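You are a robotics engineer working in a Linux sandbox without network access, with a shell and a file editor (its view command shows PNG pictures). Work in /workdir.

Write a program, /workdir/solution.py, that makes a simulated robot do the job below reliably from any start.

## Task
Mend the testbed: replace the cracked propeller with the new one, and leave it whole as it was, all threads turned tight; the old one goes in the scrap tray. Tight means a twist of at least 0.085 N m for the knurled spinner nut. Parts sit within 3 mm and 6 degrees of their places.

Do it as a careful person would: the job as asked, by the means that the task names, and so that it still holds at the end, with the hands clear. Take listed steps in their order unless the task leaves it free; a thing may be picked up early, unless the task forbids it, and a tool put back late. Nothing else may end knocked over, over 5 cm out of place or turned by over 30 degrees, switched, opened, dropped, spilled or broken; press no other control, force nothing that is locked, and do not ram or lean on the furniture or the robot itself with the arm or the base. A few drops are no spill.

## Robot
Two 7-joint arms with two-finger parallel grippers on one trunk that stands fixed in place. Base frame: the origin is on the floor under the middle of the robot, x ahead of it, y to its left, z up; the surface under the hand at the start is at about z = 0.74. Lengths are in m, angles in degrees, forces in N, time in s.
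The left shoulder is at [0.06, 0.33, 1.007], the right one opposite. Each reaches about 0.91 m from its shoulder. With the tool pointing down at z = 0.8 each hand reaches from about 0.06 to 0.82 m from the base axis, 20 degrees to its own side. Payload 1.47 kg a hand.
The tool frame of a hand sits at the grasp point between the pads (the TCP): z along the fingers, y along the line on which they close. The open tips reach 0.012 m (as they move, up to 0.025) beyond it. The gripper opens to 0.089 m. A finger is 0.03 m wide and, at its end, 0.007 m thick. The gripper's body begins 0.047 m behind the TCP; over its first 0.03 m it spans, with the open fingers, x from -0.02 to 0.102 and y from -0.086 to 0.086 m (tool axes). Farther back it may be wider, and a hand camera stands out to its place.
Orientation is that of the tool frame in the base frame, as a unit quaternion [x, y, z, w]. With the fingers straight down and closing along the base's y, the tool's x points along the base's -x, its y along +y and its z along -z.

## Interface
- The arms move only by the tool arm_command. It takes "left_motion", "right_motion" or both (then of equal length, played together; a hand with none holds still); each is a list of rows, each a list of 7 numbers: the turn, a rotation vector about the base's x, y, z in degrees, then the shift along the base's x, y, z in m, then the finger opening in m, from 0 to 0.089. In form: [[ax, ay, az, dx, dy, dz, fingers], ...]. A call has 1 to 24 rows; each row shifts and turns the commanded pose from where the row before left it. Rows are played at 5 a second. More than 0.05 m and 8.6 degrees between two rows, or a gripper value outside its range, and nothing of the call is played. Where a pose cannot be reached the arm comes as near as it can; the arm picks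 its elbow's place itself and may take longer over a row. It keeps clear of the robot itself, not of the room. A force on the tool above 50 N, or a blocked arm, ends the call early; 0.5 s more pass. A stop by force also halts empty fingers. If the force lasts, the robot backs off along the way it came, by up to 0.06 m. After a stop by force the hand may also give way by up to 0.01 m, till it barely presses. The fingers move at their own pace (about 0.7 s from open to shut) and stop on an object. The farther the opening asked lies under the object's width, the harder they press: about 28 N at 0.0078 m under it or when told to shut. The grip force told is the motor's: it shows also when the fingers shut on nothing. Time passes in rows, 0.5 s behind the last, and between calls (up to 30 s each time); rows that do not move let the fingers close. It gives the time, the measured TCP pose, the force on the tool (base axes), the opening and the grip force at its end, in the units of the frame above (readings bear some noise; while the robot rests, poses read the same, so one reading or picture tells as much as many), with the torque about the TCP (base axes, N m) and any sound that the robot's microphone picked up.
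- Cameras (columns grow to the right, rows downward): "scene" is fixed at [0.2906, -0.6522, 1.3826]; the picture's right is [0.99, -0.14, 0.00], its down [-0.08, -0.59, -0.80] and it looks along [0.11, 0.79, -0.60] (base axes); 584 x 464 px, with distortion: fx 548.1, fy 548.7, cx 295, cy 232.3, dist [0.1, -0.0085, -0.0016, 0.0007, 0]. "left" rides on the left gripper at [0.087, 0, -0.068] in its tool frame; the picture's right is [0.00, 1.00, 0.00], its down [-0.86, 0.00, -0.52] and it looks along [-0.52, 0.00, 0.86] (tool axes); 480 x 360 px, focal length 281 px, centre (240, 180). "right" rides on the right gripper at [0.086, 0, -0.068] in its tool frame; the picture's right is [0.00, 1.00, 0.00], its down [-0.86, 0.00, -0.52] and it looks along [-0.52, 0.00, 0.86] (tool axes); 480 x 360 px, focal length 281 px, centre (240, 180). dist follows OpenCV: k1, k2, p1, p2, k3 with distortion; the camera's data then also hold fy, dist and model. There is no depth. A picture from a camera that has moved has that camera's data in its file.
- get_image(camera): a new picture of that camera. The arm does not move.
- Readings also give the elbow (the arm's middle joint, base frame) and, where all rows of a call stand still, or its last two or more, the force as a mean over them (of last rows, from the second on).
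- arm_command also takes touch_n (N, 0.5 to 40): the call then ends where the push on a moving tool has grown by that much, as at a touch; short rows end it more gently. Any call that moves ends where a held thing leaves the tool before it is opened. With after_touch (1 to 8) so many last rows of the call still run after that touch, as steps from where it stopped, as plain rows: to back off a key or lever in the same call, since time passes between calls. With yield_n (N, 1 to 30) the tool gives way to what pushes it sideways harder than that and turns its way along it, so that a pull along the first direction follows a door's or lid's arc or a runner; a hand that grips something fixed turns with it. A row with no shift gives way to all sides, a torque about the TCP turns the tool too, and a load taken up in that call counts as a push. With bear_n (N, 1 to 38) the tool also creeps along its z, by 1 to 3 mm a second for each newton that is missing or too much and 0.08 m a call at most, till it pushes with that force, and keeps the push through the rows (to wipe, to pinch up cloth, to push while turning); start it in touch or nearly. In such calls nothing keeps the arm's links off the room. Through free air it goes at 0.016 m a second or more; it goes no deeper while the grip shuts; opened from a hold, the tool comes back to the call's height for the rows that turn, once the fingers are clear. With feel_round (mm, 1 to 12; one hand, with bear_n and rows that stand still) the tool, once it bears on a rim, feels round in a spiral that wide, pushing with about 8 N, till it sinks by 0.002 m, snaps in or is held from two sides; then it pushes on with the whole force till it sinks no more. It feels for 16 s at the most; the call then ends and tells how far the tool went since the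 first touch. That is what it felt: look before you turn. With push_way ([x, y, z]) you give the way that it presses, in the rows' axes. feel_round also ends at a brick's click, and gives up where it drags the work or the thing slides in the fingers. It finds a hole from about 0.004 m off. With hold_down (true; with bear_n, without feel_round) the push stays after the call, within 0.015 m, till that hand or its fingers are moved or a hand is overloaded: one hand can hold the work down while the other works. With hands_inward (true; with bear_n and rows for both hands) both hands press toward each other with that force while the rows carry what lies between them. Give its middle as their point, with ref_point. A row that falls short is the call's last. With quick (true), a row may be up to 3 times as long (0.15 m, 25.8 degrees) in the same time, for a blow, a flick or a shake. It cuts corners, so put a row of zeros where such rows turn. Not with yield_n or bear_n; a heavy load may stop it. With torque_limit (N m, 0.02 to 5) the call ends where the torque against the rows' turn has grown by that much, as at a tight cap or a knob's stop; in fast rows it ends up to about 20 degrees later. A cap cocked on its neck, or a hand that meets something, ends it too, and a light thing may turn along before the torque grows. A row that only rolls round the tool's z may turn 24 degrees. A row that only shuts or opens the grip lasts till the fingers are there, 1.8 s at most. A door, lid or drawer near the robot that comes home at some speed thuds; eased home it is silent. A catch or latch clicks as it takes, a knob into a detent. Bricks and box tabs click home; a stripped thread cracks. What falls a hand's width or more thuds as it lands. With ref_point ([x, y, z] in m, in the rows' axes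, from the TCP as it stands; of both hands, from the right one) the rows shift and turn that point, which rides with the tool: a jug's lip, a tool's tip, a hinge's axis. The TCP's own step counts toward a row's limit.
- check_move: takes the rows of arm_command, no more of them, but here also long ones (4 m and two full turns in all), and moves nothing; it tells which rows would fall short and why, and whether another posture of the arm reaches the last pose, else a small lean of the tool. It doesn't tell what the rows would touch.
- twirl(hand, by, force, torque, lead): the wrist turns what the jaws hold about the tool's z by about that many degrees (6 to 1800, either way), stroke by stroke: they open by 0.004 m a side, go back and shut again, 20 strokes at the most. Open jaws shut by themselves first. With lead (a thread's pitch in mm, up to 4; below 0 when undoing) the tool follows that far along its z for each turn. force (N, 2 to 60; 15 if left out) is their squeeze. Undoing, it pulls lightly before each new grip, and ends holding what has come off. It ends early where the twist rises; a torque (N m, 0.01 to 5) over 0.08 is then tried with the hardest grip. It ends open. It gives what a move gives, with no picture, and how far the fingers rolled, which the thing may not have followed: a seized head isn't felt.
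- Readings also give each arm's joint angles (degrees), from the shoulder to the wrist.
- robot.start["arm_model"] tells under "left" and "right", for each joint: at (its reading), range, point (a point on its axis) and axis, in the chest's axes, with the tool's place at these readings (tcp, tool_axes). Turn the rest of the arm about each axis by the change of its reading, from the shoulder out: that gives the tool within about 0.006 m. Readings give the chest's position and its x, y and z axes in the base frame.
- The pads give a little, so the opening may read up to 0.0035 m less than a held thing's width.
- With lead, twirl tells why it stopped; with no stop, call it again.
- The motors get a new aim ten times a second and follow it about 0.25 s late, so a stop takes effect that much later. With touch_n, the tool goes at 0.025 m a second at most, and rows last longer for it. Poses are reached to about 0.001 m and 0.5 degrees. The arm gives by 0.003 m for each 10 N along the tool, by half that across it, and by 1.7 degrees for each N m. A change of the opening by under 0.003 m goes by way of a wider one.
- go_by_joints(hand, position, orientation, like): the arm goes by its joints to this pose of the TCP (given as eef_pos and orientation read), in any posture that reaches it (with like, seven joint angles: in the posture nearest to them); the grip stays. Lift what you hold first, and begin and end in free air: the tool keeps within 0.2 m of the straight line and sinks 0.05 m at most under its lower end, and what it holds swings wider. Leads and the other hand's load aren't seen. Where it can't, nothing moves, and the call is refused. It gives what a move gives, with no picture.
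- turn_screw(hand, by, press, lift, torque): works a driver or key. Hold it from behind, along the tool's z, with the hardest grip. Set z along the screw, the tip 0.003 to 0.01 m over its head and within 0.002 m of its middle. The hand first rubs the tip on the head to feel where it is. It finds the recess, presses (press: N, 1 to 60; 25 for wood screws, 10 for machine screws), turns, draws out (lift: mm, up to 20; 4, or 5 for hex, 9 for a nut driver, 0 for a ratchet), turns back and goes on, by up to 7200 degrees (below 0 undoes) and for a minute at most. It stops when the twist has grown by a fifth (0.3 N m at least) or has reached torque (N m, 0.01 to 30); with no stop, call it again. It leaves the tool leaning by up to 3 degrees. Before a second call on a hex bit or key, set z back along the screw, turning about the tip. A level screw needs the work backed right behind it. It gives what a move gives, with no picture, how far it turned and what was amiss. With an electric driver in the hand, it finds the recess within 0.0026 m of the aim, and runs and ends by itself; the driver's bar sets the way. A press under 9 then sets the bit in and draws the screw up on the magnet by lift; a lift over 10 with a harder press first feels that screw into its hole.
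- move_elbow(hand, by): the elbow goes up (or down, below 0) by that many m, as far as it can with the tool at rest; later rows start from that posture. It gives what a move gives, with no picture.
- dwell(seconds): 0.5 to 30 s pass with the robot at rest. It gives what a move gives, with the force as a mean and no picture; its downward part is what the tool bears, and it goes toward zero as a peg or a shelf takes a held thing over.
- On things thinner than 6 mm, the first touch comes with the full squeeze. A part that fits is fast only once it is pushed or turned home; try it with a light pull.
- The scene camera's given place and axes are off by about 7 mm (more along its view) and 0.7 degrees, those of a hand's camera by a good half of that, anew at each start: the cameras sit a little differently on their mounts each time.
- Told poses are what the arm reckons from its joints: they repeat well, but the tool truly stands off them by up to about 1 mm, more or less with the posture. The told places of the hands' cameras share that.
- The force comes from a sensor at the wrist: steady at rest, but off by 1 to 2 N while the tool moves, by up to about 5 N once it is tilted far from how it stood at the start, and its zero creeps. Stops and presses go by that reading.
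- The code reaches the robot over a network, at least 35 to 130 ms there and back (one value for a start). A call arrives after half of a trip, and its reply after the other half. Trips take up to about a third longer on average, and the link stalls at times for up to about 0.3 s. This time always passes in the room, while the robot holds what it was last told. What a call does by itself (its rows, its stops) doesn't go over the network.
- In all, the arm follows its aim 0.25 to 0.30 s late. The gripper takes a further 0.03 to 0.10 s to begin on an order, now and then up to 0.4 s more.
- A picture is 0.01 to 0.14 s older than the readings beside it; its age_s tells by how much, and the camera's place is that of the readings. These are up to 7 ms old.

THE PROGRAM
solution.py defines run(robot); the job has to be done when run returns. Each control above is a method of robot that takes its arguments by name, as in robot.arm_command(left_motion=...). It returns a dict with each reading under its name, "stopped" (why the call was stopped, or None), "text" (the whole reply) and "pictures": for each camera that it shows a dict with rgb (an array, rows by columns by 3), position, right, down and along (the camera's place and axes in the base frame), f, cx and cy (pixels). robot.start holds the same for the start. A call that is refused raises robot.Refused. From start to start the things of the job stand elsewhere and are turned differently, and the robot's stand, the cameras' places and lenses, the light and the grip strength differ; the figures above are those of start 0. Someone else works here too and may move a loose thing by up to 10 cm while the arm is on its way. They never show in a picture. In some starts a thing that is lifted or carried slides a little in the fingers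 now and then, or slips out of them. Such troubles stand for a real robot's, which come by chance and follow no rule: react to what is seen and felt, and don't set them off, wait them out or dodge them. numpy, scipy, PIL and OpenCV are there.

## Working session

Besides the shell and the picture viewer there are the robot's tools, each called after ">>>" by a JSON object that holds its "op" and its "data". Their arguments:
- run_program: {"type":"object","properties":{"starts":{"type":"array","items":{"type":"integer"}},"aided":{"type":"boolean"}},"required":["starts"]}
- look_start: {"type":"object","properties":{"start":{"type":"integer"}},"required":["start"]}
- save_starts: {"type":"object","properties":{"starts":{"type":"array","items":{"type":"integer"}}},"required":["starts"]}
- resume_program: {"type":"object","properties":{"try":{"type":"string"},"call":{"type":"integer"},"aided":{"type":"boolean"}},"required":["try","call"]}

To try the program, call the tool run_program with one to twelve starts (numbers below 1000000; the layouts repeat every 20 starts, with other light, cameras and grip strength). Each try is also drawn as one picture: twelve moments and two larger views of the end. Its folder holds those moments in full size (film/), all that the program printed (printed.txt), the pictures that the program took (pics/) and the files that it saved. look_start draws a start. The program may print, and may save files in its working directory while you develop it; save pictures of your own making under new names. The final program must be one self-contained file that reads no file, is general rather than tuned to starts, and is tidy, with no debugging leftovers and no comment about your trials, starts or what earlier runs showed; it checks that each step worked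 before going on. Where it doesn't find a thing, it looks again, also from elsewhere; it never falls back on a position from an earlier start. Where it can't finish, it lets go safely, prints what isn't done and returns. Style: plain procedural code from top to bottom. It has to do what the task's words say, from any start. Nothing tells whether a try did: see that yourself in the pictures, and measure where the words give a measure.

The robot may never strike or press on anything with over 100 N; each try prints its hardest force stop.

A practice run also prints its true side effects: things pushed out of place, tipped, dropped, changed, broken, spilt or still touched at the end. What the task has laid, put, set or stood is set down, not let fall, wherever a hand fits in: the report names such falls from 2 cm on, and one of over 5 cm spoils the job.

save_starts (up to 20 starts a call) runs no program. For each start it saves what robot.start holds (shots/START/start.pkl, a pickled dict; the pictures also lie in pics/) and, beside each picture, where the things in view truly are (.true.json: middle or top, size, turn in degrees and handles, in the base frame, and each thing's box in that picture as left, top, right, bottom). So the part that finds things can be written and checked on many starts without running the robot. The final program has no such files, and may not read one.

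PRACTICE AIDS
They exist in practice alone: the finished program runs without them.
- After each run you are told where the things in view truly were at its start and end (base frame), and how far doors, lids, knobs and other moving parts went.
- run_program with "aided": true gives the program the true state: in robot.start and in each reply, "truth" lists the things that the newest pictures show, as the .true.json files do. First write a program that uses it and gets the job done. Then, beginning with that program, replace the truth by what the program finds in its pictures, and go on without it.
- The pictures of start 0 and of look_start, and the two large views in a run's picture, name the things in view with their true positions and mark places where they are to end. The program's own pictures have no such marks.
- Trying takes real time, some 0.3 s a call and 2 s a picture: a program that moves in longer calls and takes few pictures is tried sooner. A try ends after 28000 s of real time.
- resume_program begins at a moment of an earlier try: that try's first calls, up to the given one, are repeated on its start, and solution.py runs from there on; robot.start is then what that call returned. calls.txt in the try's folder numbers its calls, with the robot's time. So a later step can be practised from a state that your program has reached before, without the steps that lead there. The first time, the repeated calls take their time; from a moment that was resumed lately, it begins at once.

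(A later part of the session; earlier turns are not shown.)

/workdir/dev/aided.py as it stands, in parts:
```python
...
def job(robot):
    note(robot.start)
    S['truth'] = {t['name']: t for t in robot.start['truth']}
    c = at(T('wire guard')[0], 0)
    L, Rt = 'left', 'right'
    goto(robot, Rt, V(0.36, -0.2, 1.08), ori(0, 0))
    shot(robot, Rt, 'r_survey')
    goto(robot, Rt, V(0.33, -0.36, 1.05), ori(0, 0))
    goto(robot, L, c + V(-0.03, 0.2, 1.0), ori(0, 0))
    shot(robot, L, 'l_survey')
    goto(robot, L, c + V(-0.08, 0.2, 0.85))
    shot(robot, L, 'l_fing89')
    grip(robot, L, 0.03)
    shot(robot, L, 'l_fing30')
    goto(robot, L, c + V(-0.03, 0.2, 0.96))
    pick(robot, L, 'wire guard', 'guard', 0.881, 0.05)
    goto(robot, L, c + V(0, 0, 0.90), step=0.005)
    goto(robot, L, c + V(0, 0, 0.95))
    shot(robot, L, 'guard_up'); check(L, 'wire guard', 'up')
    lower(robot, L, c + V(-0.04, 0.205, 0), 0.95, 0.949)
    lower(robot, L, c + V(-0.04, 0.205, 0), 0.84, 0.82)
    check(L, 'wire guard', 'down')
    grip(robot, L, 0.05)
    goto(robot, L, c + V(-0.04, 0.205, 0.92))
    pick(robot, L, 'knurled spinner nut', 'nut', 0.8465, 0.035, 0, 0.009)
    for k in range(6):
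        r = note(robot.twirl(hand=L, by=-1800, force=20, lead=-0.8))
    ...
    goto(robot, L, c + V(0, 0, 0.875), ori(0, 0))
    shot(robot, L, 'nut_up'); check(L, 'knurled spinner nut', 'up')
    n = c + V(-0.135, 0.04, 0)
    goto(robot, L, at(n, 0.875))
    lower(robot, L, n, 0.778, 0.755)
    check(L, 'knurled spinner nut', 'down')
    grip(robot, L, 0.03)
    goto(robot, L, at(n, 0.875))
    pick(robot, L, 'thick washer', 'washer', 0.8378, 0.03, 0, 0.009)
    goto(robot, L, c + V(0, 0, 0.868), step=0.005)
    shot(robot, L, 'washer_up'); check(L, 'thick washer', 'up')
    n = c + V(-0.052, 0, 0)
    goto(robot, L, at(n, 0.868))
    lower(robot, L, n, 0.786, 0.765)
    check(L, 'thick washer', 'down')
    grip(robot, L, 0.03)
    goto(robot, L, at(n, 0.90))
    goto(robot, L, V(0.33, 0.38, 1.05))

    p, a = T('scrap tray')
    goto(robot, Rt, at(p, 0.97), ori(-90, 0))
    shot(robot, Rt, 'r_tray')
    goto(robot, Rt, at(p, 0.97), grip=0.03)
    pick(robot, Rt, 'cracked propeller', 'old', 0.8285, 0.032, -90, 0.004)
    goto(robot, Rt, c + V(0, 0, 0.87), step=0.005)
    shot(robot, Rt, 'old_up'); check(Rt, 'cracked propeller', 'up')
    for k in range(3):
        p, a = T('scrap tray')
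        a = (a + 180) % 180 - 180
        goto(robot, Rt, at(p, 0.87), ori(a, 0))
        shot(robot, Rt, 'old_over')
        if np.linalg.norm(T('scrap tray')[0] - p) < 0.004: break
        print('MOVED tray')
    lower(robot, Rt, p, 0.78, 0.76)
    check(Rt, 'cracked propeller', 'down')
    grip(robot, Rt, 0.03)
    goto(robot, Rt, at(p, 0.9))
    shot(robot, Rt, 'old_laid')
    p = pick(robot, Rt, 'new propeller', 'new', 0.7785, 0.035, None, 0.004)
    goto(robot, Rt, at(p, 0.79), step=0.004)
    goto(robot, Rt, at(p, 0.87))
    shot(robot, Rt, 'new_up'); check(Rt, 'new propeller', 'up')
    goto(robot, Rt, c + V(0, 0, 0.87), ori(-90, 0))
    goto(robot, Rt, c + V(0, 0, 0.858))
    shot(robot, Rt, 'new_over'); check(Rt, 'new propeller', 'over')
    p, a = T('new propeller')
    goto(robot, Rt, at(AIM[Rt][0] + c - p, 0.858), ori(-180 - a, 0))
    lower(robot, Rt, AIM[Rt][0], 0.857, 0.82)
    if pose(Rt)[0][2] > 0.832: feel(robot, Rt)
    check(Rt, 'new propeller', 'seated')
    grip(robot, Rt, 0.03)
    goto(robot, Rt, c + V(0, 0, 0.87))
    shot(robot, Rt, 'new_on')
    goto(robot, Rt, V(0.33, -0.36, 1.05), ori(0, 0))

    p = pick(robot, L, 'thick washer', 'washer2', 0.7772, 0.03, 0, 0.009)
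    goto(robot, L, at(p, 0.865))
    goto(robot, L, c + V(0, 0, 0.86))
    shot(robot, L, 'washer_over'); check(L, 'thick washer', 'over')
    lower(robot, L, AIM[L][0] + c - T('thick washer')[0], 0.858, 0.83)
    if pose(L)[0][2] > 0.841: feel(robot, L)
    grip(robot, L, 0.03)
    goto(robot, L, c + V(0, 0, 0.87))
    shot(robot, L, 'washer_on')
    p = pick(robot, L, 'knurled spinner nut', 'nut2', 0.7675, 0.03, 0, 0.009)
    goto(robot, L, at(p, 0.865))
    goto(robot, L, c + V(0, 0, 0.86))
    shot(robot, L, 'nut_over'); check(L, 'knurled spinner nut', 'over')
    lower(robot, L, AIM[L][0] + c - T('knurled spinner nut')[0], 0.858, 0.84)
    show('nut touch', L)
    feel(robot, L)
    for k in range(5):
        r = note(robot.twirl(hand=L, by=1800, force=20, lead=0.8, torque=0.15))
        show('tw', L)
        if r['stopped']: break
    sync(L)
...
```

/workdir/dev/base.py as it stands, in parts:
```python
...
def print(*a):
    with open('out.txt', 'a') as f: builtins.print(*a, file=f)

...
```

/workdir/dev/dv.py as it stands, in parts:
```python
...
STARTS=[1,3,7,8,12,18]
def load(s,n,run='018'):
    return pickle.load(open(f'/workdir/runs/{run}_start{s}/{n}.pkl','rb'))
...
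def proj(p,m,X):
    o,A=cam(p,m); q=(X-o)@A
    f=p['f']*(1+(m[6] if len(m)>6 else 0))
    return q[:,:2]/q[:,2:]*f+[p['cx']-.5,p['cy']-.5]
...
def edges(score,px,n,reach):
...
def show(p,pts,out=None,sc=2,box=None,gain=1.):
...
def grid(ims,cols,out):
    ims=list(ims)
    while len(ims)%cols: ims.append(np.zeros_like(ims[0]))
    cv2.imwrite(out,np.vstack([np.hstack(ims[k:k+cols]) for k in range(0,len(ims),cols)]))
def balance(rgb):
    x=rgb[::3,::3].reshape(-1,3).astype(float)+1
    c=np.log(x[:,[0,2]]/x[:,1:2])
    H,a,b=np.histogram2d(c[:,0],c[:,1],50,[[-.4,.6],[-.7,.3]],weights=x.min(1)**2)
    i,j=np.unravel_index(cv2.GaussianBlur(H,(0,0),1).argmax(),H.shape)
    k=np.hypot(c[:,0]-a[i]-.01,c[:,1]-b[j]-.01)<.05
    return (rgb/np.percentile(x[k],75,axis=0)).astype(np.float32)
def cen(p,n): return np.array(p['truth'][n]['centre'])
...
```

View /tmp/m1.png

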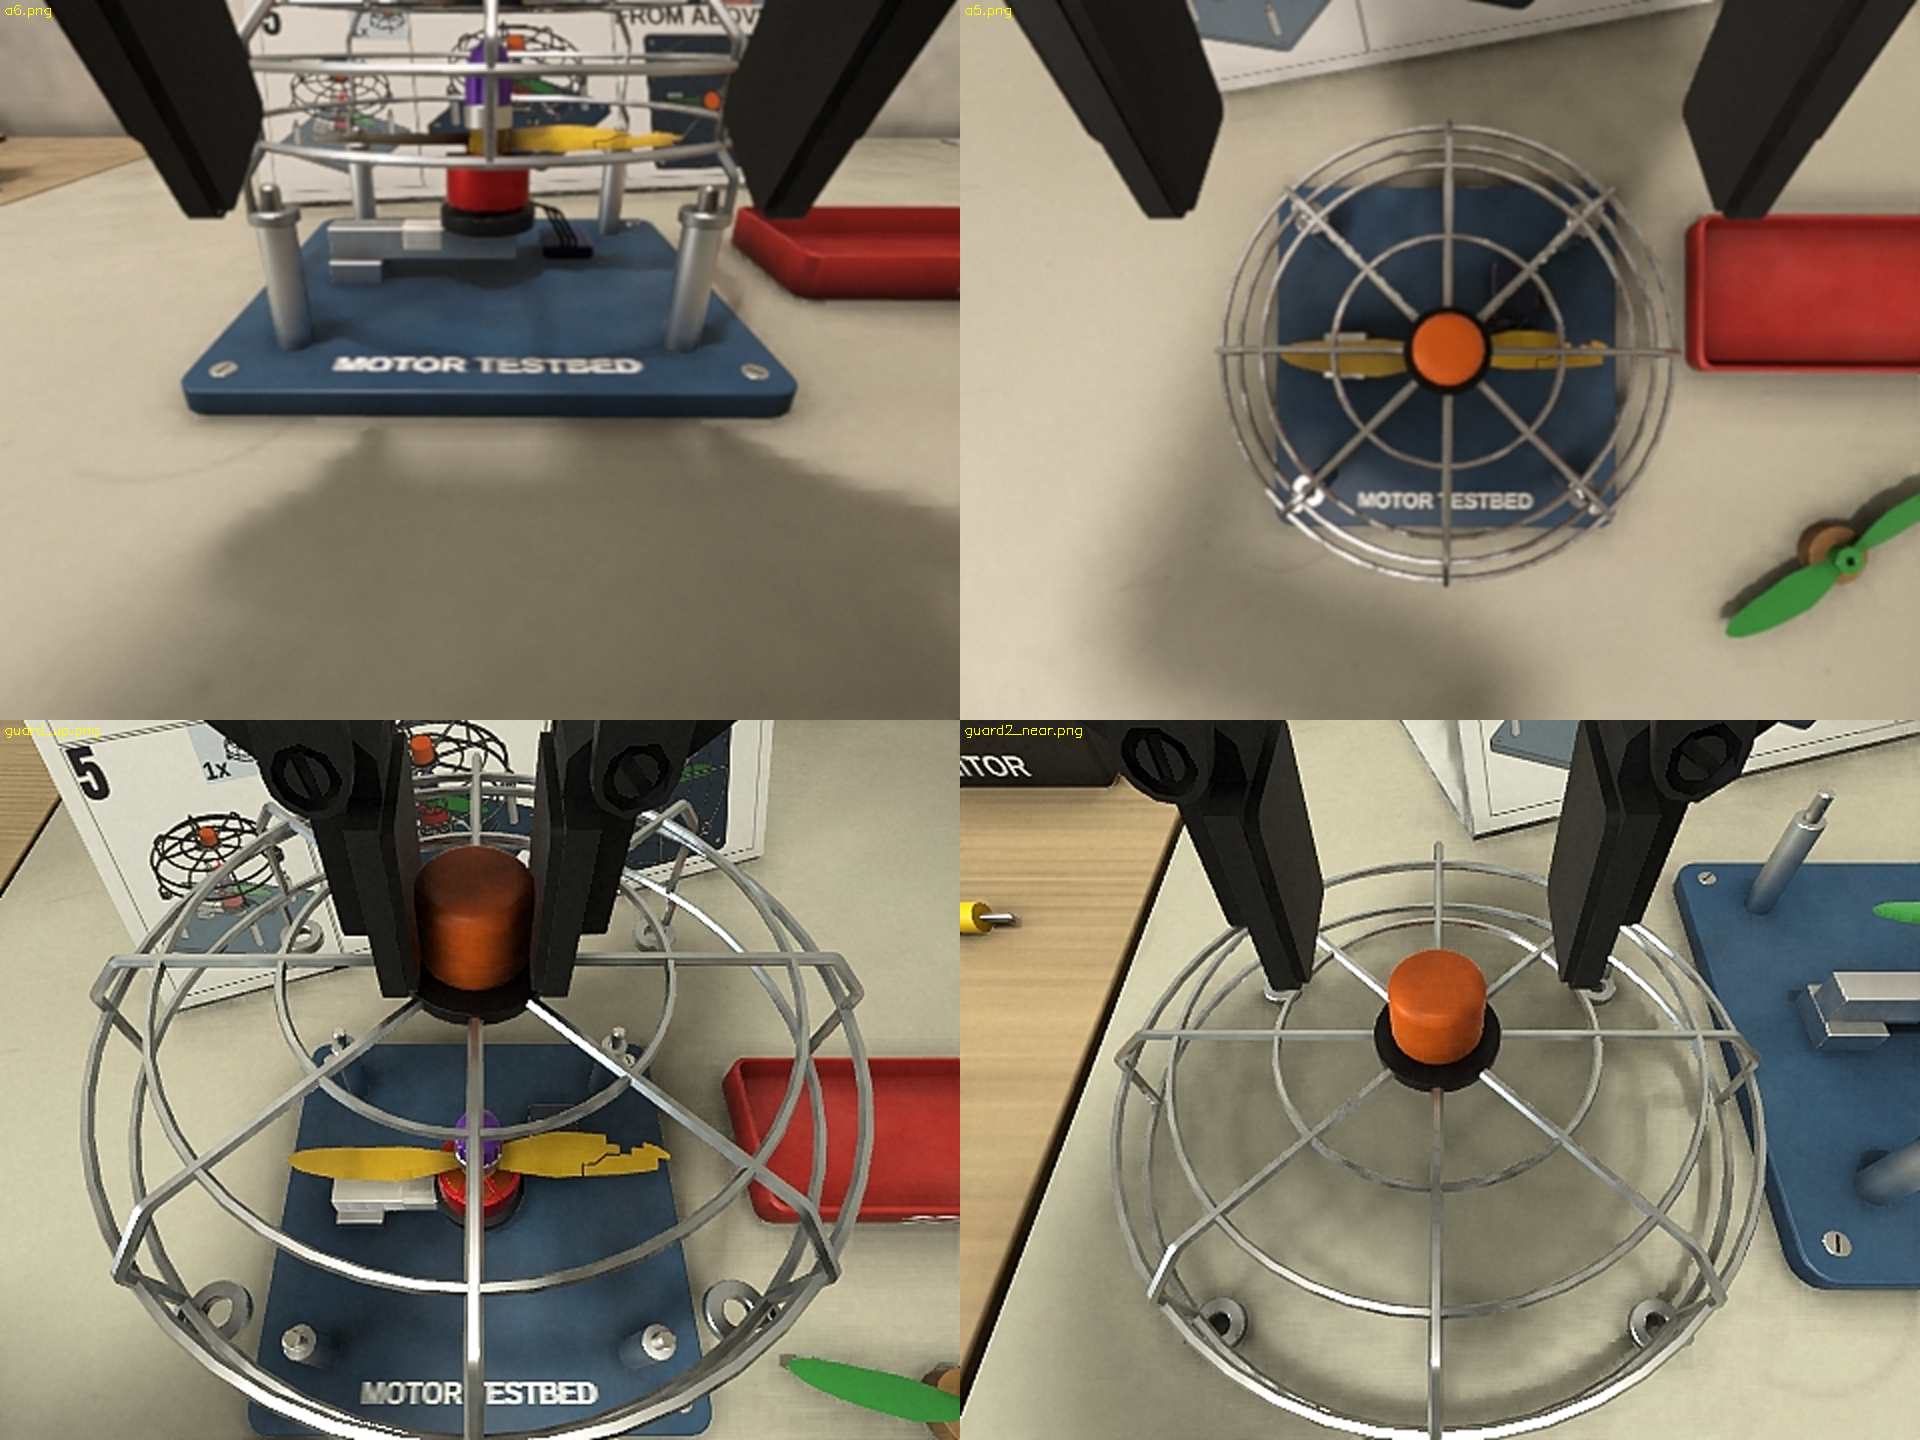

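```bash
cd /workdir && for s in 1 3 7 8 12 18; do echo == $s; grep -v -E "^tw|feel|nut touch" runs/018_start$s/out.txt | awk '{$1=$1};1' | sed -e 's/ w .*//' -e 's/tilt 0$//' | tr '\n' ';' ; echo; done; python3 - <<'E'
import pickle
L=pickle.load(open('/workdir/runs/018_start12/log.pkl','rb'))
last=None
for n,kw,r,tag in L:
    if tag and tag.startswith(('nut2','washer_on')):
        t=[(t['centre'],t['yaw']) for t in r.get('truth',[]) if 'nut' in t['name']]
        print(tag,n,r.get('clock'),r.get('left_eef_pos'),t)
E
```

```text
== 1
guard held 15.6 [-0.4 -0.2 48. ] yaw 89.9 ;up 18.3 [-0.7 -0.7 48.1] yaw 89.9 ;down 26.9 [-0.7 -0.3 48.3] yaw 89.9 ;nut held 34.6 [-0.3 -0.3 17.1] yaw 89.9 ;up 219.0 [ 0.6 -0. 16.7] yaw -68.1 tilt 1;down 224.3 [ 0.4 -0.3 17.1] yaw -68.0 ;washer held 231.8 [ 0. -0.7 22.7] yaw -90.0 ;up 234.0 [ 0.1 -0.7 22.9] yaw -90.0 ;down 239.0 [ 0.5 -0.2 22.5] yaw -90.0 ;old held 253.5 [-0.5 -0.7 21.3] yaw 0.2 ;up 256.2 [-0.1 -0.6 21.7] yaw 0.2 ;down 263.1 [ 0.1 0.4 16. ] yaw 0.1 ;new held 271.4 [-0.6 -0.2 21.3] yaw -0.2 ;up 273.9 [ 0.3 -0.4 21.6] yaw -1.2 ;over 276.8 [-0.2 -0.5 22.4] yaw -0.7 ;seated 283.8 [-0. -0.6 21. ] yaw -0.6 ;washer2 held 295.4 [-1.6 -0.2 22.8] yaw 89.9 ;over 297.9 [-1.4 0.4 22.9] yaw -90.0 ;nut2 held 309.7 [-1.2 -0.4 16. ] yaw -68.1 ;over 312.6 [-1.3 0.2 16. ] yaw -68.1 ;guard2 held 497.4 [-0.2 -0.5 47.7] yaw -89.9 ;over 503.6 [ 0.4 0.1 47.9] yaw -89.9 ;
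== 3
guard held 14.1 [ 0.4 1. 47.8] yaw -90.0 ;up 16.6 [ 0.9 -0. 48.3] yaw -90.0 ;down 23.3 [ 1.4 -0.4 47.6] yaw -90.0 ;nut held 31.0 [-0.2 0.3 16.7] yaw -89.9 ;up 214.6 [ 0.2 0.1 15.6] yaw -68.2 tilt 1;down 220.2 [ 0. 0.2 15.1] yaw -68.1 ;washer held 228.5 [ 0.1 1. 22.6] yaw 89.9 ;up 230.7 [-0.1 1.2 22.9] yaw 89.9 ;down 235.4 [ 0.5 1.2 22.4] yaw 89.9 ;old held 249.6 [ 0.1 -0.3 21.3] yaw -0.1 ;up 252.2 [-0.1 0.4 22.2] yaw -0.1 ;down 258.0 [ 0.8 0.8 20.2] yaw -4.1 ;new held 265.6 [-0.6 -0. 22.1] yaw 0.0 ;up 267.9 [-0.1 -0.4 21.1] yaw 0.0 ;over 270.7 [-1.1 0.5 21.1] yaw -0.2 ;seated 278.3 [-1. 0.6 20.8] yaw -0.2 ;washer2 held 290.0 [-0.7 1. 23.1] yaw 89.9 ;over 292.5 [-0.3 0.6 23. ] yaw 89.9 ;nut2 held 305.7 [-0.3 0.1 16.9] yaw -68.1 ;over 308.7 [ 0.2 0.5 16.7] yaw -68.1 ;guard2 held 480.0 [ 0.7 0.7 48. ] yaw 89.9 ;over 485.9 [-0.6 0.7 48. ] yaw 89.9 ;
== 7
guard held 13.6 [ 0.2 -0.2 47.3] yaw -90.0 ;up 16.0 [-0.5 0.3 47.2] yaw -90.0 ;down 22.7 [ 0.3 0.3 47.2] yaw -90.0 ;nut held 29.5 [-0.3 0.3 16.9] yaw -89.9 ;up 209.2 [ 0.6 1. 17.3] yaw -67.1 tilt 1;down 214.2 [ 0.6 -0.1 17.4] yaw -68.1 tilt 1;washer held 221.2 [-0.7 -0.4 22.5] yaw 89.9 ;up 223.2 [-1.2 0.1 21.7] yaw 89.9 ;down 228.1 [-0.6 -0. 22.3] yaw 89.9 ;old held 244.3 [ 0.3 -0.2 21.1] yaw 0.0 ;up 246.9 [ 0.6 -0. 21.7] yaw 0.0 ;down 252.5 [ 0.3 -0.5 21.1] yaw -0.2 ;new held 260.0 [ 0.4 -0.5 21.5] yaw -0.1 ;up 263.1 [ 0.6 -0.6 22.1] yaw -0.1 ;over 267.5 [ 0.3 0.1 22.3] yaw 0.0 tilt 1;seated 274.0 [ 0.2 -0.6 21.4] yaw 0.0 tilt 1;washer2 held 285.3 [-0.7 -0.4 22.5] yaw 89.8 ;over 287.6 [-0.8 0.6 22.6] yaw 89.9 ;nut2 held 304.9 [ 0.3 -0.3 16.3] yaw -67.1 ;over 307.7 [ 0.4 0. 12.9] yaw -67.9 ;guard2 held 469.8 [-0.3 0.1 47.9] yaw -89.8 ;over 474.3 [ 0.4 0.4 48.2] yaw -89.9 ;
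== 8
guard held 15.4 [-0.2 0. 48.2] yaw -90.0 ;up 17.9 [-0.1 0. 47.5] yaw 89.9 ;down 24.4 [-0.8 0.3 48.2] yaw -90.0 ;nut held 31.5 [ 0.1 -0.4 16.9] yaw 89.9 ;up 213.4 [ 0.2 0. 14.9] yaw 67.0 ;down 218.7 [ 0.7 -0.1 14.7] yaw 67.2 ;washer held 225.5 [-1.2 0.2 22.4] yaw -89.8 ;up 227.5 [-0.9 0.2 21.9] yaw -89.9 ;down 232.2 [-1.1 -0.3 22.5] yaw -89.8 ;old held 247.9 [-0.6 0.5 21.7] yaw -0.2 ;up 250.4 [-1.1 0.3 22.3] yaw -0.2 ;down 256.1 [-0.7 0.1 22.4] yaw -0.2 ;new held 263.2 [-0.7 -0.3 21.1] yaw -1.0 ;up 265.5 [-0.2 0. 21.7] yaw -1.0 ;over 268.1 [-0.5 0.6 22.4] yaw -1.1 ;seated 274.7 [-1. -0.3 21.2] yaw -1.1 ;washer2 held 286.0 [-0.7 0.1 23.9] yaw -89.8 ;over 288.2 [-0.9 0.2 23.4] yaw -89.8 ;nut2 held 299.0 [-1. -0.1 16.3] yaw 67.2 ;over 301.8 [-1.3 -0.2 16.5] yaw 67.1 ;guard2 held 459.5 [ 0.2 -0.2 47.2] yaw 89.8 ;over 463.9 [ 1.2 -0.2 47.3] yaw 89.8 ;
== 12
guard held 17.2 [ 0. -0.2 47.8] yaw -90.0 ;up 20.2 [ 0.3 -0.4 48.1] yaw -90.0 ;down 27.5 [ 1. -0.6 47.8] yaw -90.0 ;nut held 35.4 [ 0. 0.2 17. ] yaw -90.0 ;up 215.6 [-0.5 -0.1 17.5] yaw 67.0 ;down 221.0 [ 0.2 -0.2 17.9] yaw 67.1 ;washer held 228.7 [ 0.4 -0.4 22.2] yaw -89.9 ;up 230.9 [ 0.1 -0.2 23. ] yaw -89.9 ;down 236.0 [ 0.8 -0. 22.5] yaw -89.9 ;old held 251.7 [-1. -0.2 21. ] yaw -0.9 ;up 254.4 [-0.1 0.5 21.4] yaw -1.0 ;down 260.4 [-0.6 -0.3 21. ] yaw -0.8 ;new held 270.2 [-0.4 0.4 21.4] yaw 0.1 ;up 272.8 [-0.2 0.9 21.1] yaw 0.1 ;over 275.7 [-0.2 0.3 21.9] yaw -0.2 ;seated 282.8 [ 0.2 0.2 21.2] yaw -0.2 ;washer2 held 294.7 [ 0.3 -0.2 23.1] yaw -89.9 ;over 297.3 [ 0.5 -0.3 23. ] yaw -89.9 ;MOVED late knurled spinner nut [0.378 0.09 0.751] [0.351 0.149 0.751];nut2 held 313.9 [-0.1 0.5 16.6] yaw 66.1 ;over 317.3 [ 0.1 0.3 15.8] yaw 66.1 ;guard2 held 479.4 [-0. -0.4 47.9] yaw 90.0 ;over 484.0 [-0.2 0.5 48.1] yaw 90.0 ;
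== 18
guard held 15.9 [-0.2 1. 48.6] yaw -90.0 ;up 18.4 [ 0. 1. 48.5] yaw -90.0 ;down 25.2 [ 0.3 1.6 49. ] yaw 90.0 ;nut held 32.8 [ 0.3 0.4 16.9] yaw 89.8 ;up 218.0 [-0.8 0.9 15.1] yaw -68.1 tilt 1;down 223.5 [-1. 0.9 15.4] yaw -68.1 ;washer held 230.6 [ 0.5 1.1 22.7] yaw 89.9 tilt 1;up 232.7 [ 0.2 1.4 22.7] yaw 89.9 ;down 237.5 [ 0.2 0.6 23. ] yaw 89.9 ;old held 254.4 [-1.6 0.2 21.9] yaw 0.0 ;up 257.0 [-0.8 0.3 21.9] yaw 0.0 ;down 262.9 [-1.1 0.2 21.7] yaw 0.0 ;new held 270.2 [-0.8 0.2 22.6] yaw -0.3 ;up 272.6 [-1.1 0.7 21.7] yaw -0.3 ;over 275.9 [-1.4 0.4 22.5] yaw -0.2 ;seated 282.6 [-1. -0.1 21.5] yaw -0.2 ;washer2 held 296.6 [-0.2 0.7 23.7] yaw 89.9 ;over 298.9 [-0.6 1.3 23.9] yaw 90.0 ;nut2 held 310.3 [ 0.1 0.8 16.4] yaw -68.0 ;over 313.1 [-0.4 0.5 15.8] yaw -68.1 ;guard2 held 475.8 [-0.8 1.5 47.6] yaw 89.9 ;over 480.4 [-0.6 0.6 47.8] yaw 89.8 ;
washer_on get_image None None [([0.378, 0.09, 0.751], 67.0)]
washer_on arm_command 305.8 [0.3777, 0.0902, 0.8697] [([0.378, 0.09, 0.751], 67.0)]
nut2_above get_image None None [([0.378, 0.09, 0.751], 67.0)]
nut2_above arm_command 307.2 [0.378, 0.0909, 0.7972] [([0.354, 0.143, 0.751], 66.0)]
nut2_near get_image None None [([0.351, 0.149, 0.751], 65.0)]
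nut2_near arm_command 308.6 [0.3776, 0.091, 0.8999] [([0.351, 0.149, 0.751], 65.0)]
nut2_near arm_command 309.7 [0.35, 0.1494, 0.8703] [([0.351, 0.149, 0.751], 65.0)]
nut2_above get_image None None [([0.351, 0.149, 0.751], 65.0)]
nut2_above arm_command 311.3 [0.3507, 0.1498, 0.7976] [([0.351, 0.149, 0.751], 65.0)]
nut2_near get_image None None [([0.351, 0.149, 0.751], 65.0)]
nut2_near arm_command 312.4 [0.3512, 0.1492, 0.7677] [([0.351, 0.149, 0.751], 65.0)]
nut2_open get_image None None [([0.351, 0.149, 0.751], 65.0)]
nut2_open arm_command 313.9 [0.3509, 0.1495, 0.7676] [([0.351, 0.15, 0.751], 66.0)]
nut2_held get_image None None [([0.351, 0.15, 0.751], 66.0)]
nut2_held arm_command 315.3 [0.3511, 0.1502, 0.8649] [([0.351, 0.15, 0.848], 66.0)]
nut2_held arm_command 317.3 [0.5131, 0.0507, 0.8598] [([0.513, 0.051, 0.843], 66.0)]
```

```bash
cd /workdir && cat > /tmp/b.py <<'E'
import sys; sys.path.insert(0,'/workdir/dev')
from dv import *
G,M=pickle.load(open('/workdir/dev/cal0.pkl','rb'))
def col(s,n,h,X):
    p=load(s,n); k=STARTS.index(s)*2+(h=='right'); w=cv2.blur(balance(p['rgb']),(3,3))
    u,v=np.round(proj(p,M[k],X(p)[None])[0]).astype(int)
    c=w[v,u]; a=c[0]-(c[1]+c[2])/2; b=(c[1]-c[2])*.866
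    return '%4d %.2f %.2f'%(np.degrees(np.arctan2(b,a)),np.hypot(a,b)/(c.max()+.02),c.max())
def off(name,d): return lambda p: cen(p,name)+d
for lab,n,h,X in [('plate','nut_above','left',off('thick washer',[-.04,.02,-.065])),
 ('knob top','guard_above','left',off('wire guard',[0,0,.041])),('knob held','guard_up','left',off('wire guard',[0,0,.041])),
 ('nut','nut_near','left',off('knurled spinner nut',[-.006,0.003,0])),('nut held','nut_over','left',off('knurled spinner nut',[-.006,0,0.004])),('nut tab','nut2_near','left',off('knurled spinner nut',[-.006,0,0])),
 ('old','old_above','right',off('cracked propeller',[0,.04,0])),('old far','old_up','right',off('cracked propeller',[0,-.03,0])),
 ('new','new_on','right',off('new propeller',[0,.04,0])),('new far','new_over','right',off('new propeller',[0,-.03,0])),
 ('tray','r_tray','right',off('scrap tray',[0,0,-.007])),('block','new_near','right',off('propeller block',[.012,0,0.003])),
 ('washer','washer2_near','left',off('thick washer',[-.006,0,.004])),('washer held','washer_over','left',off('thick washer',[-.006,0,.004])),('bell','washer_near','left',off('thick washer',[-.014,0,-.025]))]:
    print('%12s'%lab,' | '.join(col(s,n,h,X) for s in STARTS))
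ims=[]
for s in (1,7,8,18):
  for n,hue in [('nut_over',-95),('nut2_near',-95),('new_over',130),('washer_over',None),('washer_near',None)]:
    p=load(s,n); w=balance(p['rgb'])
    if hue is None: sc=w.min(2)*.5
    else: sc=w@(np.cos(np.radians(hue-np.array([0,120,240])))).astype(np.float32)
    box=(180,170,300,330) if n!='new_over' else (180,200,300,360)
    a=show(p,[],sc=2,box=box,gain=1.5)
    q=dict(rgb=np.repeat((sc*400+60)[...,None],3,2))
    ims.append(np.vstack([a,show(q,[],sc=2,box=box)]))
grid(ims[:16],8,'/tmp/m1.png')
E
python3 /tmp/b.py
```

```text
       plate -140 0.36 0.70 | -141 0.37 0.48 | -142 0.38 0.42 | -141 0.38 0.32 | -144 0.37 0.31 | -141 0.37 0.67
    knob top   19 0.72 0.91 |   19 0.71 1.01 |   18 0.72 0.89 |   19 0.73 1.07 |   19 0.72 0.94 |   18 0.73 0.85
   knob held   14 0.58 0.42 |   13 0.54 0.41 |   14 0.56 0.34 |   14 0.57 0.42 |   15 0.58 0.38 |   16 0.60 0.37
         nut  -96 0.60 0.64 |  -98 0.60 0.74 | -100 0.61 0.62 |  -98 0.61 0.69 |  -98 0.59 0.77 |  -98 0.59 0.59
    nut held  -95 0.57 0.39 |  -96 0.57 0.44 |  -98 0.59 0.38 |  -95 0.58 0.33 |  -97 0.57 0.54 |  -97 0.55 0.44
     nut tab  -94 0.58 0.53 |  -97 0.59 0.57 |  -97 0.60 0.43 |  -95 0.56 0.52 |  -97 0.59 0.69 |  -95 0.57 0.49
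         old   48 0.71 1.13 |   48 0.72 1.14 |   47 0.71 1.23 |   47 0.72 1.20 |   47 0.70 1.15 |   48 0.72 1.15
     old far   40 0.51 0.50 |   43 0.49 0.44 |   44 0.52 0.49 |   42 0.55 0.56 |   45 0.51 0.60 |   42 0.50 0.50
         new  124 0.52 0.75 |  125 0.54 0.75 |  127 0.54 0.78 |  127 0.53 0.77 |  126 0.52 0.75 |  125 0.53 0.76
     new far  122 0.32 0.33 |  129 0.32 0.33 |  133 0.34 0.33 |  122 0.33 0.36 |  124 0.33 0.44 |  122 0.32 0.35
        tray    0 0.64 0.88 |    0 0.63 0.90 |    0 0.62 0.93 |    0 0.64 0.91 |    0 0.64 0.88 |    0 0.64 0.91
       block   28 0.43 0.43 |   27 0.43 0.62 |   27 0.41 0.65 |   28 0.41 0.51 |   27 0.41 0.46 |   27 0.42 0.52
      washer  -14 0.05 0.69 |  -63 0.04 0.73 |  -31 0.03 0.67 |  -59 0.05 0.82 |  -29 0.04 0.84 |  -53 0.03 0.71
 washer held -120 0.06 0.86 | -124 0.08 0.87 | -127 0.07 0.84 | -128 0.07 0.84 | -130 0.07 0.83 | -128 0.07 0.78
        bell   -2 0.82 0.42 |   -2 0.77 0.46 |   -4 0.77 0.42 |   -3 0.83 0.52 |   -2 0.83 0.42 |   -2 0.81 0.44
```

View /tmp/m1.png

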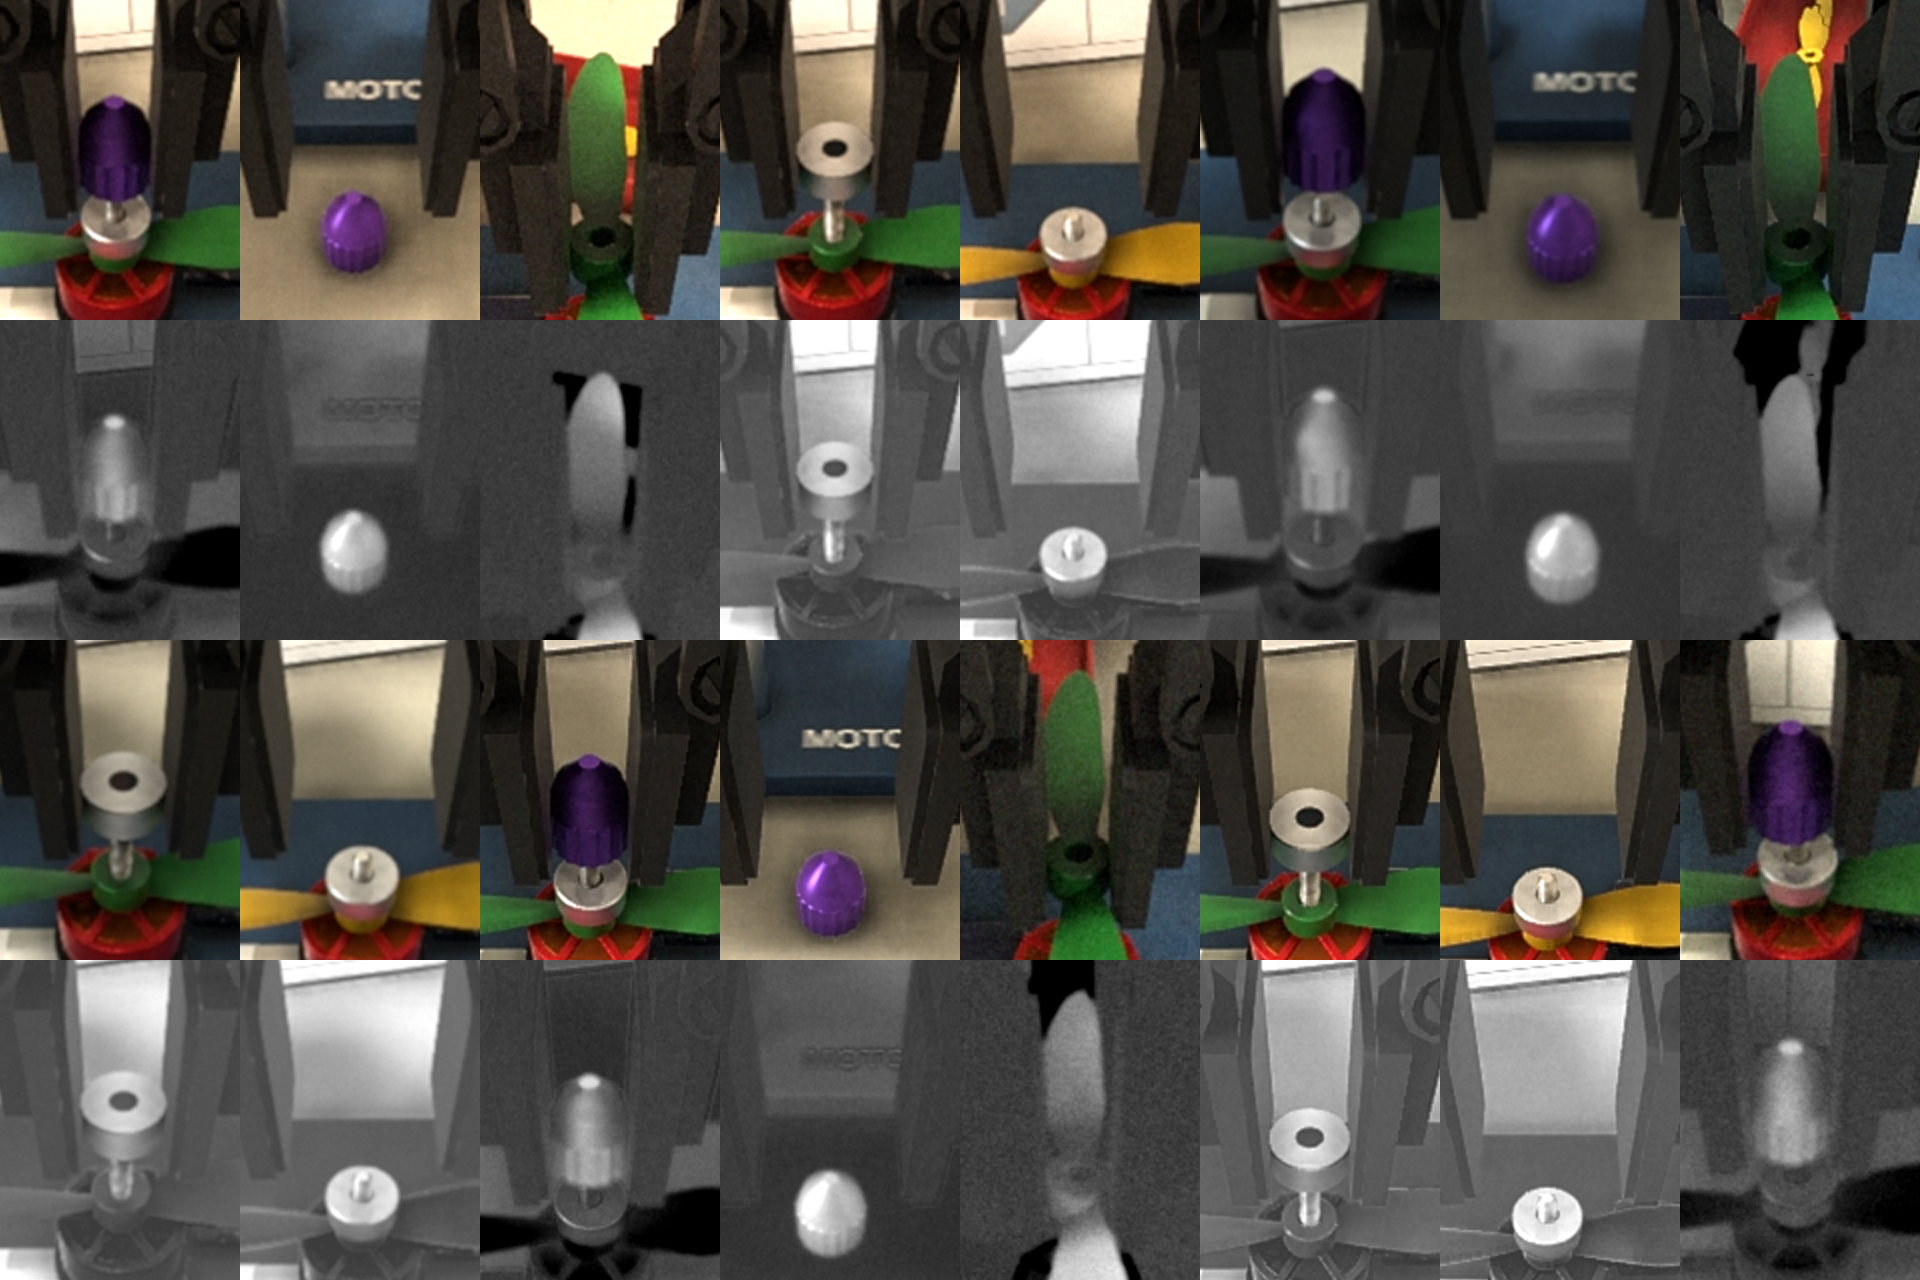

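```bash
cd /workdir
cat > dev/core.py <<'E'
import cv2
import numpy as np
from scipy.ndimage import gaussian_filter1d
from scipy.optimize import least_squares
from scipy.spatial.transform import Rotation

inv = np.linalg.inv
norm = np.linalg.norm


def frame(x=0.0, y=0.0, z=0.0, yaw=0.0):
    return nudge([x, y, z, 0, 0, yaw])


def nudge(step):
    """Pose from a shift (m) and a rotation vector (degrees)."""
    pose = np.eye(4)
    pose[:3, :3] = cv2.Rodrigues(np.radians(np.array(step[3:6], float)))[0]
    pose[:3, 3] = step[:3]
    return pose


def steps(pose):
    return np.r_[pose[:3, 3], Rotation.from_matrix(pose[:3, :3]).as_rotvec(degrees=True)]


def apply(pose, points):
    return points @ pose[:3, :3].T + pose[:3, 3]


def ring(radius, z, x=0.0, y=0.0, corners=32):
    turn = np.linspace(0, 2 * np.pi, corners + 1)
    return np.c_[x + radius * np.cos(turn), y + radius * np.sin(turn), np.full(corners + 1, z)]


def turned(*profile):
    return np.vstack([ring(radius, z) for radius, z in profile])


def slab(length, width, radius, *levels):
    return np.vstack([ring(radius, z, i * (length / 2 - radius), j * (width / 2 - radius))
                      for z in levels for i in (-1, 1) for j in (-1, 1)])


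def tint(hue):
    return np.cos(np.radians(hue - np.array([0, 120, 240])))


DARK = -np.ones(3) / 3


def balance(rgb):
    """Colours as multiples of the table's, which is the commonest pale colour."""
    some = rgb[::3, ::3].reshape(-1, 3) + 1.0
    cast = np.log(some[:, [0, 2]] / some[:, [1]])
    count, reds, blues = np.histogram2d(*cast.T, 50, [[-0.4, 0.6], [-0.7, 0.3]], weights=some.min(1) ** 2)
    i, j = np.unravel_index(cv2.GaussianBlur(count, (0, 0), 1).argmax(), count.shape)
    table = norm(cast - [reds[i] + 0.01, blues[j] + 0.01], axis=1) < 0.05
    return (rgb / np.percentile(some[table], 75, axis=0)).astype(np.float32)


def pixels(view, points):
    return points[:, :2] / np.maximum(points[:, 2:], 0.01) * view["f"] + view["centre"]


def contour(view, part, pose):
    """Points on the part's outlines and wires, their normals in the picture and their colour weights."""
    points, normals, weights = [], [], []
    for corners, weight in part:
        flat = pixels(view, apply(pose, corners))
        if weight is not None:
            order = cv2.convexHull(flat.astype(np.float32), returnPoints=False)[:, 0]
            order = np.r_[order, order[0]]
            corners, flat = corners[order], flat[order]
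        sides = np.diff(flat, axis=0)
        run = np.r_[0, np.cumsum(norm(sides, axis=1))]
        marks = np.linspace(0, run[-1], int(np.clip(run[-1] / 3, 12, 150)), endpoint=False) + 0.5
        index = np.clip(np.searchsorted(run, marks) - 1, 0, len(sides) - 1)
        points.append(np.column_stack([np.interp(marks, run, column) for column in corners.T]))
        normals.append(sides[index, ::-1] * [1, -1] / np.diff(run)[index, None].clip(1e-9))
        weights.append(np.tile(np.zeros(3) if weight is None else weight, (len(marks), 1)))
    return np.vstack(points), np.vstack(normals), np.vstack(weights)


WIRE = 0.0012


def match(view, part, pose, reach):
    """For each contour point the best edge or wire within reach (pixels) along its normal."""
    points, normals, weights = contour(view, part, pose)
    seen = apply(pose, points)
    flat = pixels(view, seen)
    margin = 16
    along = np.arange(-2 * reach - margin, 2 * reach + margin + 1) / 2
    grid = (flat[:, None] + along[:, None] * normals[:, None]).astype(np.float32)
    profile = cv2.remap(view["rgb"], grid, None, cv2.INTER_LINEAR, borderMode=cv2.BORDER_REPLICATE)
    slope = gaussian_filter1d(profile, 1.6, axis=1, order=1) * 4
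    rows, middle = np.arange(len(flat))[:, None], np.arange(margin - 1, len(along) - margin + 1)
    half = np.rint(2 * WIRE * view["f"] / seen[:, 2:].clip(0.06)).astype(int).clip(3, 12)
    change = norm(slope, axis=2)
    response = np.where(weights.any(1)[:, None], -np.einsum("ntc,nc->nt", slope[:, middle], weights),
                        np.minimum(change[rows, middle - half], change[rows, middle + half]))
    best = response[:, 1:-1].argmax(1)[:, None]
    before, peak, after = response[rows, best + np.arange(3)].T
    fine = np.clip((after - before) / np.maximum(4 * peak - 2 * before - 2 * after, 1e-9), -0.5, 0.5)
    found = flat + normals * ((best[:, 0] + fine) / 2 - reach)[:, None]
    inside = (np.abs(flat - view["centre"]) < view["centre"] - 3).all(1)
    return points[inside], normals[inside], found[inside], np.clip(peak[inside] / 0.1 - 0.2, 0, 1)


def solve(terms, spread, reaches):
    """Parameters, of the given prior spread, that lay each (view, part, placing) on its edges."""
    spread = np.array(spread, float)
    free = spread > 0
    scaled = np.zeros(free.sum())

    def unpack(scaled):
        values = np.zeros(len(spread))
        values[free] = scaled * spread[free]
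        return values

    for reach in reaches:
        matches = [match(view, part, placing(unpack(scaled)), reach) for view, part, placing in terms]

        def misses(scaled):
            out = [scaled]
            for (view, _, placing), (points, normals, found, trust) in zip(terms, matches):
                miss = ((pixels(view, apply(placing(unpack(scaled)), points)) - found) * normals).sum(1)
                out.append(np.sqrt(trust) * np.sign(miss) * np.sqrt(np.log1p((miss * 4 / reach) ** 2)))
            return np.concatenate(out)

        scaled = least_squares(misses, scaled, method="lm", max_nfev=100, diff_step=None).x
    return unpack(scaled)
E
cat > /tmp/c.py <<'E'
import sys; sys.path.insert(0,'/workdir/dev')
from dv import load,STARTS,show,grid,pickle,glob
from core import *
np.set_printoptions(suppress=True,linewidth=200)
G,M=pickle.load(open('/workdir/dev/cal0.pkl','rb'))
def toolpose(p,h):
    T=np.eye(4); T[:3,:3]=Rotation.from_quat(p[h+'_orientation']).as_matrix(); T[:3,3]=p[h+'_eef_pos']; return T
def told(p):
    T=np.eye(4); T[:3,:3]=Rotation.from_matrix(np.column_stack([p['right'],p['down'],p['along']])).as_matrix(); T[:3,3]=p['position']; return T
def mkview(p): return dict(rgb=balance(p['rgb']),f=p['f'],centre=np.array([p['cx']-.5,p['cy']-.5]),told=told(p),p=p)
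MOUNT={}
for s in STARTS:
  for h in ('left','right'):
    a=[]
    for f in glob.glob(f'/workdir/runs/018_start{s}/*.pkl'):
        if 'log' in f: continue
        p=pickle.load(open(f,'rb')); T=inv(toolpose(p,h))@told(p)
        if norm(T[:3,3]-[.087,0,-.068])<.006: a.append(T)
    d=np.median([steps(inv(a[0])@T) for T in a],0)
    MOUNT[s,h]=a[0]@nudge(d)
pickle.dump(MOUNT,open('/workdir/dev/mount.pkl','wb'))
E
python3 /tmp/c.py && cat > dev/dw.py <<'E'
import sys; sys.path.insert(0,'/workdir/dev')
from dv import load,STARTS,show,grid,pickle,glob
from core import *
np.set_printoptions(suppress=True,linewidth=200)
def toolpose(p,h):
    T=np.eye(4); T[:3,:3]=Rotation.from_quat(p[h+'_orientation']).as_matrix(); T[:3,3]=p[h+'_eef_pos']; return T
def told(p):
    T=np.eye(4); T[:3,:3]=Rotation.from_matrix(np.column_stack([p['right'],p['down'],p['along']])).as_matrix(); T[:3,3]=p['position']; return T
def mkview(p): return dict(rgb=balance(p['rgb']),f=p['f'],centre=np.array([p['cx']-.5,p['cy']-.5]),told=told(p),p=p)
MOUNT=pickle.load(open('/workdir/dev/mount.pkl','rb'))
def axis(s):
    c=np.array(load(s,'r_survey')['truth']['wire guard']['centre'])*[1,1,0]
    return np.round((c-[.013,0,0])/.05)*.05+[.013,0,0]
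def draw(v,part,pose,reach=2,**kw):
    pts,n,f,t=match(v,part,pose,reach)
    return show(v['p'],[(f[t>.3],(0,255,255)),(pixels(v,apply(pose,pts)),(0,0,255))],**kw)
def joint(terms,x0,scale,reaches,prior=None,verbose=False):
    """terms: (view, partfn(x), placing(x), indices used). numeric fit with shape parameters"""
    from scipy.sparse import lil_matrix
    x=np.array(x0,float); scale=np.array(scale,float)
    for reach in reaches:
      data=[]
      for v,pf,pl,idx in terms:
        part=pf(x); pose=pl(x)
        # barycentric description of the samples
        rec=[]
        for k,(c,w) in enumerate(part):
            tagged=[(c,w)]
            flat=pixels(v,apply(pose,c))
            order=np.arange(len(c))
            if w is not None:
                order=cv2.convexHull(flat.astype(np.float32),returnPoints=False)[:,0]; order=np.r_[order,order[0]]
            pts,n,f,t=match(v,tagged,pose,reach)
            if not len(pts): continue
            A,B=c[order[:-1]],c[order[1:]]; D=B-A
            u=np.clip(np.einsum('nkc,kc->nk',pts[:,None]-A,D)/np.maximum((D*D).sum(1),1e-18),0,1)
            d=norm(A+u[...,None]*D-pts[:,None],axis=2); j=d.argmin(1)
            rec.append((k,order[:-1][j],order[1:][j],u[np.arange(len(j)),j][:,None],n,f,t))
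        data.append(rec)
      def one(x,term,rec):
        v,pf,pl,idx=term; part=pf(x); pose=pl(x); out=[np.zeros(0)]; tt=[np.zeros(0)]
        for k,i,j,u,n,f,t in rec:
            c=part[k][0]; out.append(((pixels(v,apply(pose,c[i]*(1-u)+c[j]*u))-f)*n).sum(1)); tt.append(t)
        return np.concatenate(out),np.concatenate(tt)
      for it in range(3):
        H=np.diag(1/scale**2); g=(x-x0)/scale**2; allr=[]
        for term,rec in zip(terms,data):
            r,t=one(x,term,rec); idx=list(term[3]); J=np.zeros((len(r),len(idx)))
            for a,i in enumerate(idx):
                e=np.zeros(len(x)); e[i]=scale[i]*1e-3; J[:,a]=(one(x+e,term,rec)[0]-r)/e[i]
            w=t/(1+(r*4/reach)**2)*(4/reach)**2/4
            H[np.ix_(idx,idx)]+=J.T@(J*w[:,None]); g[idx]+=J.T@(w*r); allr.append(abs(r[t>.5]))
        x=x-np.linalg.solve(H,g)
      if verbose: print(reach,np.round(np.percentile(np.concatenate(allr),[50,75,90]),2))
    return x
E
cat > /tmp/d.py <<'E'
from dw import *
G,M=pickle.load(open('/workdir/dev/cal0.pkl','rb'))
names={'left':['l_survey','guard_above','guard_near','nut_above','nut_near','washer_above','washer_near','washer2_above','washer2_near','washer_on','nut_on'],
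'right':['old_above','old_near','new_on']}
fing={'left':['l_survey','l_fing89'],'right':['r_survey','r_tray']}
def fingers(g,half=.0444):
    out=[]
    for sg in(-1,1):
        P=[(x*g[0],sg*(half+y),z) for x in(-1,1) for y in (g[1],g[2]) for z in (g[3],.003)]
        P+=[(x*g[4],sg*(half+g[5]),z) for x in(-1,1) for z in (g[6],-.02)]
        out.append((np.array(P),DARK))
    return out
x0=[.189,.189,.01,.741,.0145,.002,.0075,.0115,.0135,0,.0105]; sc=[.002,.002,.002,.002]+[.001]*7
terms=[]; mi={}; pi={}
for s in STARTS:
    c=axis(s)
    for h in names:
        k=STARTS.index(s)*2+(h=='right'); i=len(x0); mi[s,h]=i
        x0+=list(M[k][:3])+list(np.degrees(M[k][3:6])); sc+=[.01]*3+[.5]*3
        for n in names[h]:
            v=mkview(load(s,n)); j=len(x0); x0+=[0,0,0]; sc+=[.0002]*3; pi[s,n]=j
            terms.append((v,lambda x:[(slab(x[0],x[1],x[2],.75,x[3]),tint(-141)+DARK*.5)],lambda x,v=v,i=i,j=j,c=c:inv(v['told']@nudge(x[i:i+6]))@frame(*(c+x[j:j+3])),[0,1,2,3,*range(i,i+6),*range(j,j+3)]))
        for n in fing[h]:
            v=mkview(load(s,n))
            terms.append((v,lambda x:fingers(x[4:11]),lambda x,i=i,m=MOUNT[s,h]:inv(m@nudge(x[i:i+6])),[*range(4,11),*range(i,i+6)]))
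x=joint(terms,x0,sc,[8,6,4,3,2,2,2],verbose=True)
print(np.round(x[:11]*1000,2))
for (s,h),i in mi.items():
    print(s,h,np.round(x[i:i+6]*[1000,1000,1000,1,1,1],2),'mean shift',np.round(np.mean([x[pi[s,n]:pi[s,n]+3] for n in names[h]],0)*1000,2),'true mount',np.round((MOUNT[s,h]@nudge(x[i:i+6]))[:3,3]*1000,1))
pickle.dump({k:nudge(x[i:i+6]) for k,i in mi.items()},open('/workdir/dev/cal1.pkl','wb'))
ims=[draw(t[0],t[1](x),t[2](x),sc=4,box=(0,220,480,360)) for t in terms if len(t[1](x))==2][::7]
grid(ims[:3],1,'/tmp/m1.png')
E
cd dev && time PYTHONPATH=. python3 /tmp/d.py
```

```text
Traceback (most recent call last):
  File "/tmp/d.py", line 1, in <module>
    from dw import *
  File "/workdir/dev/dw.py", line 2, in <module>
    from dv import load,STARTS,show,grid,pickle,glob
  File "/workdir/dev/dv.py", line 1, in <module>
    import pickle, numpy as np, cv2, glob
ModuleNotFoundError: No module named 'cv2'

real	0m0.097s
user	0m0.132s
sys	0m0.024s
```

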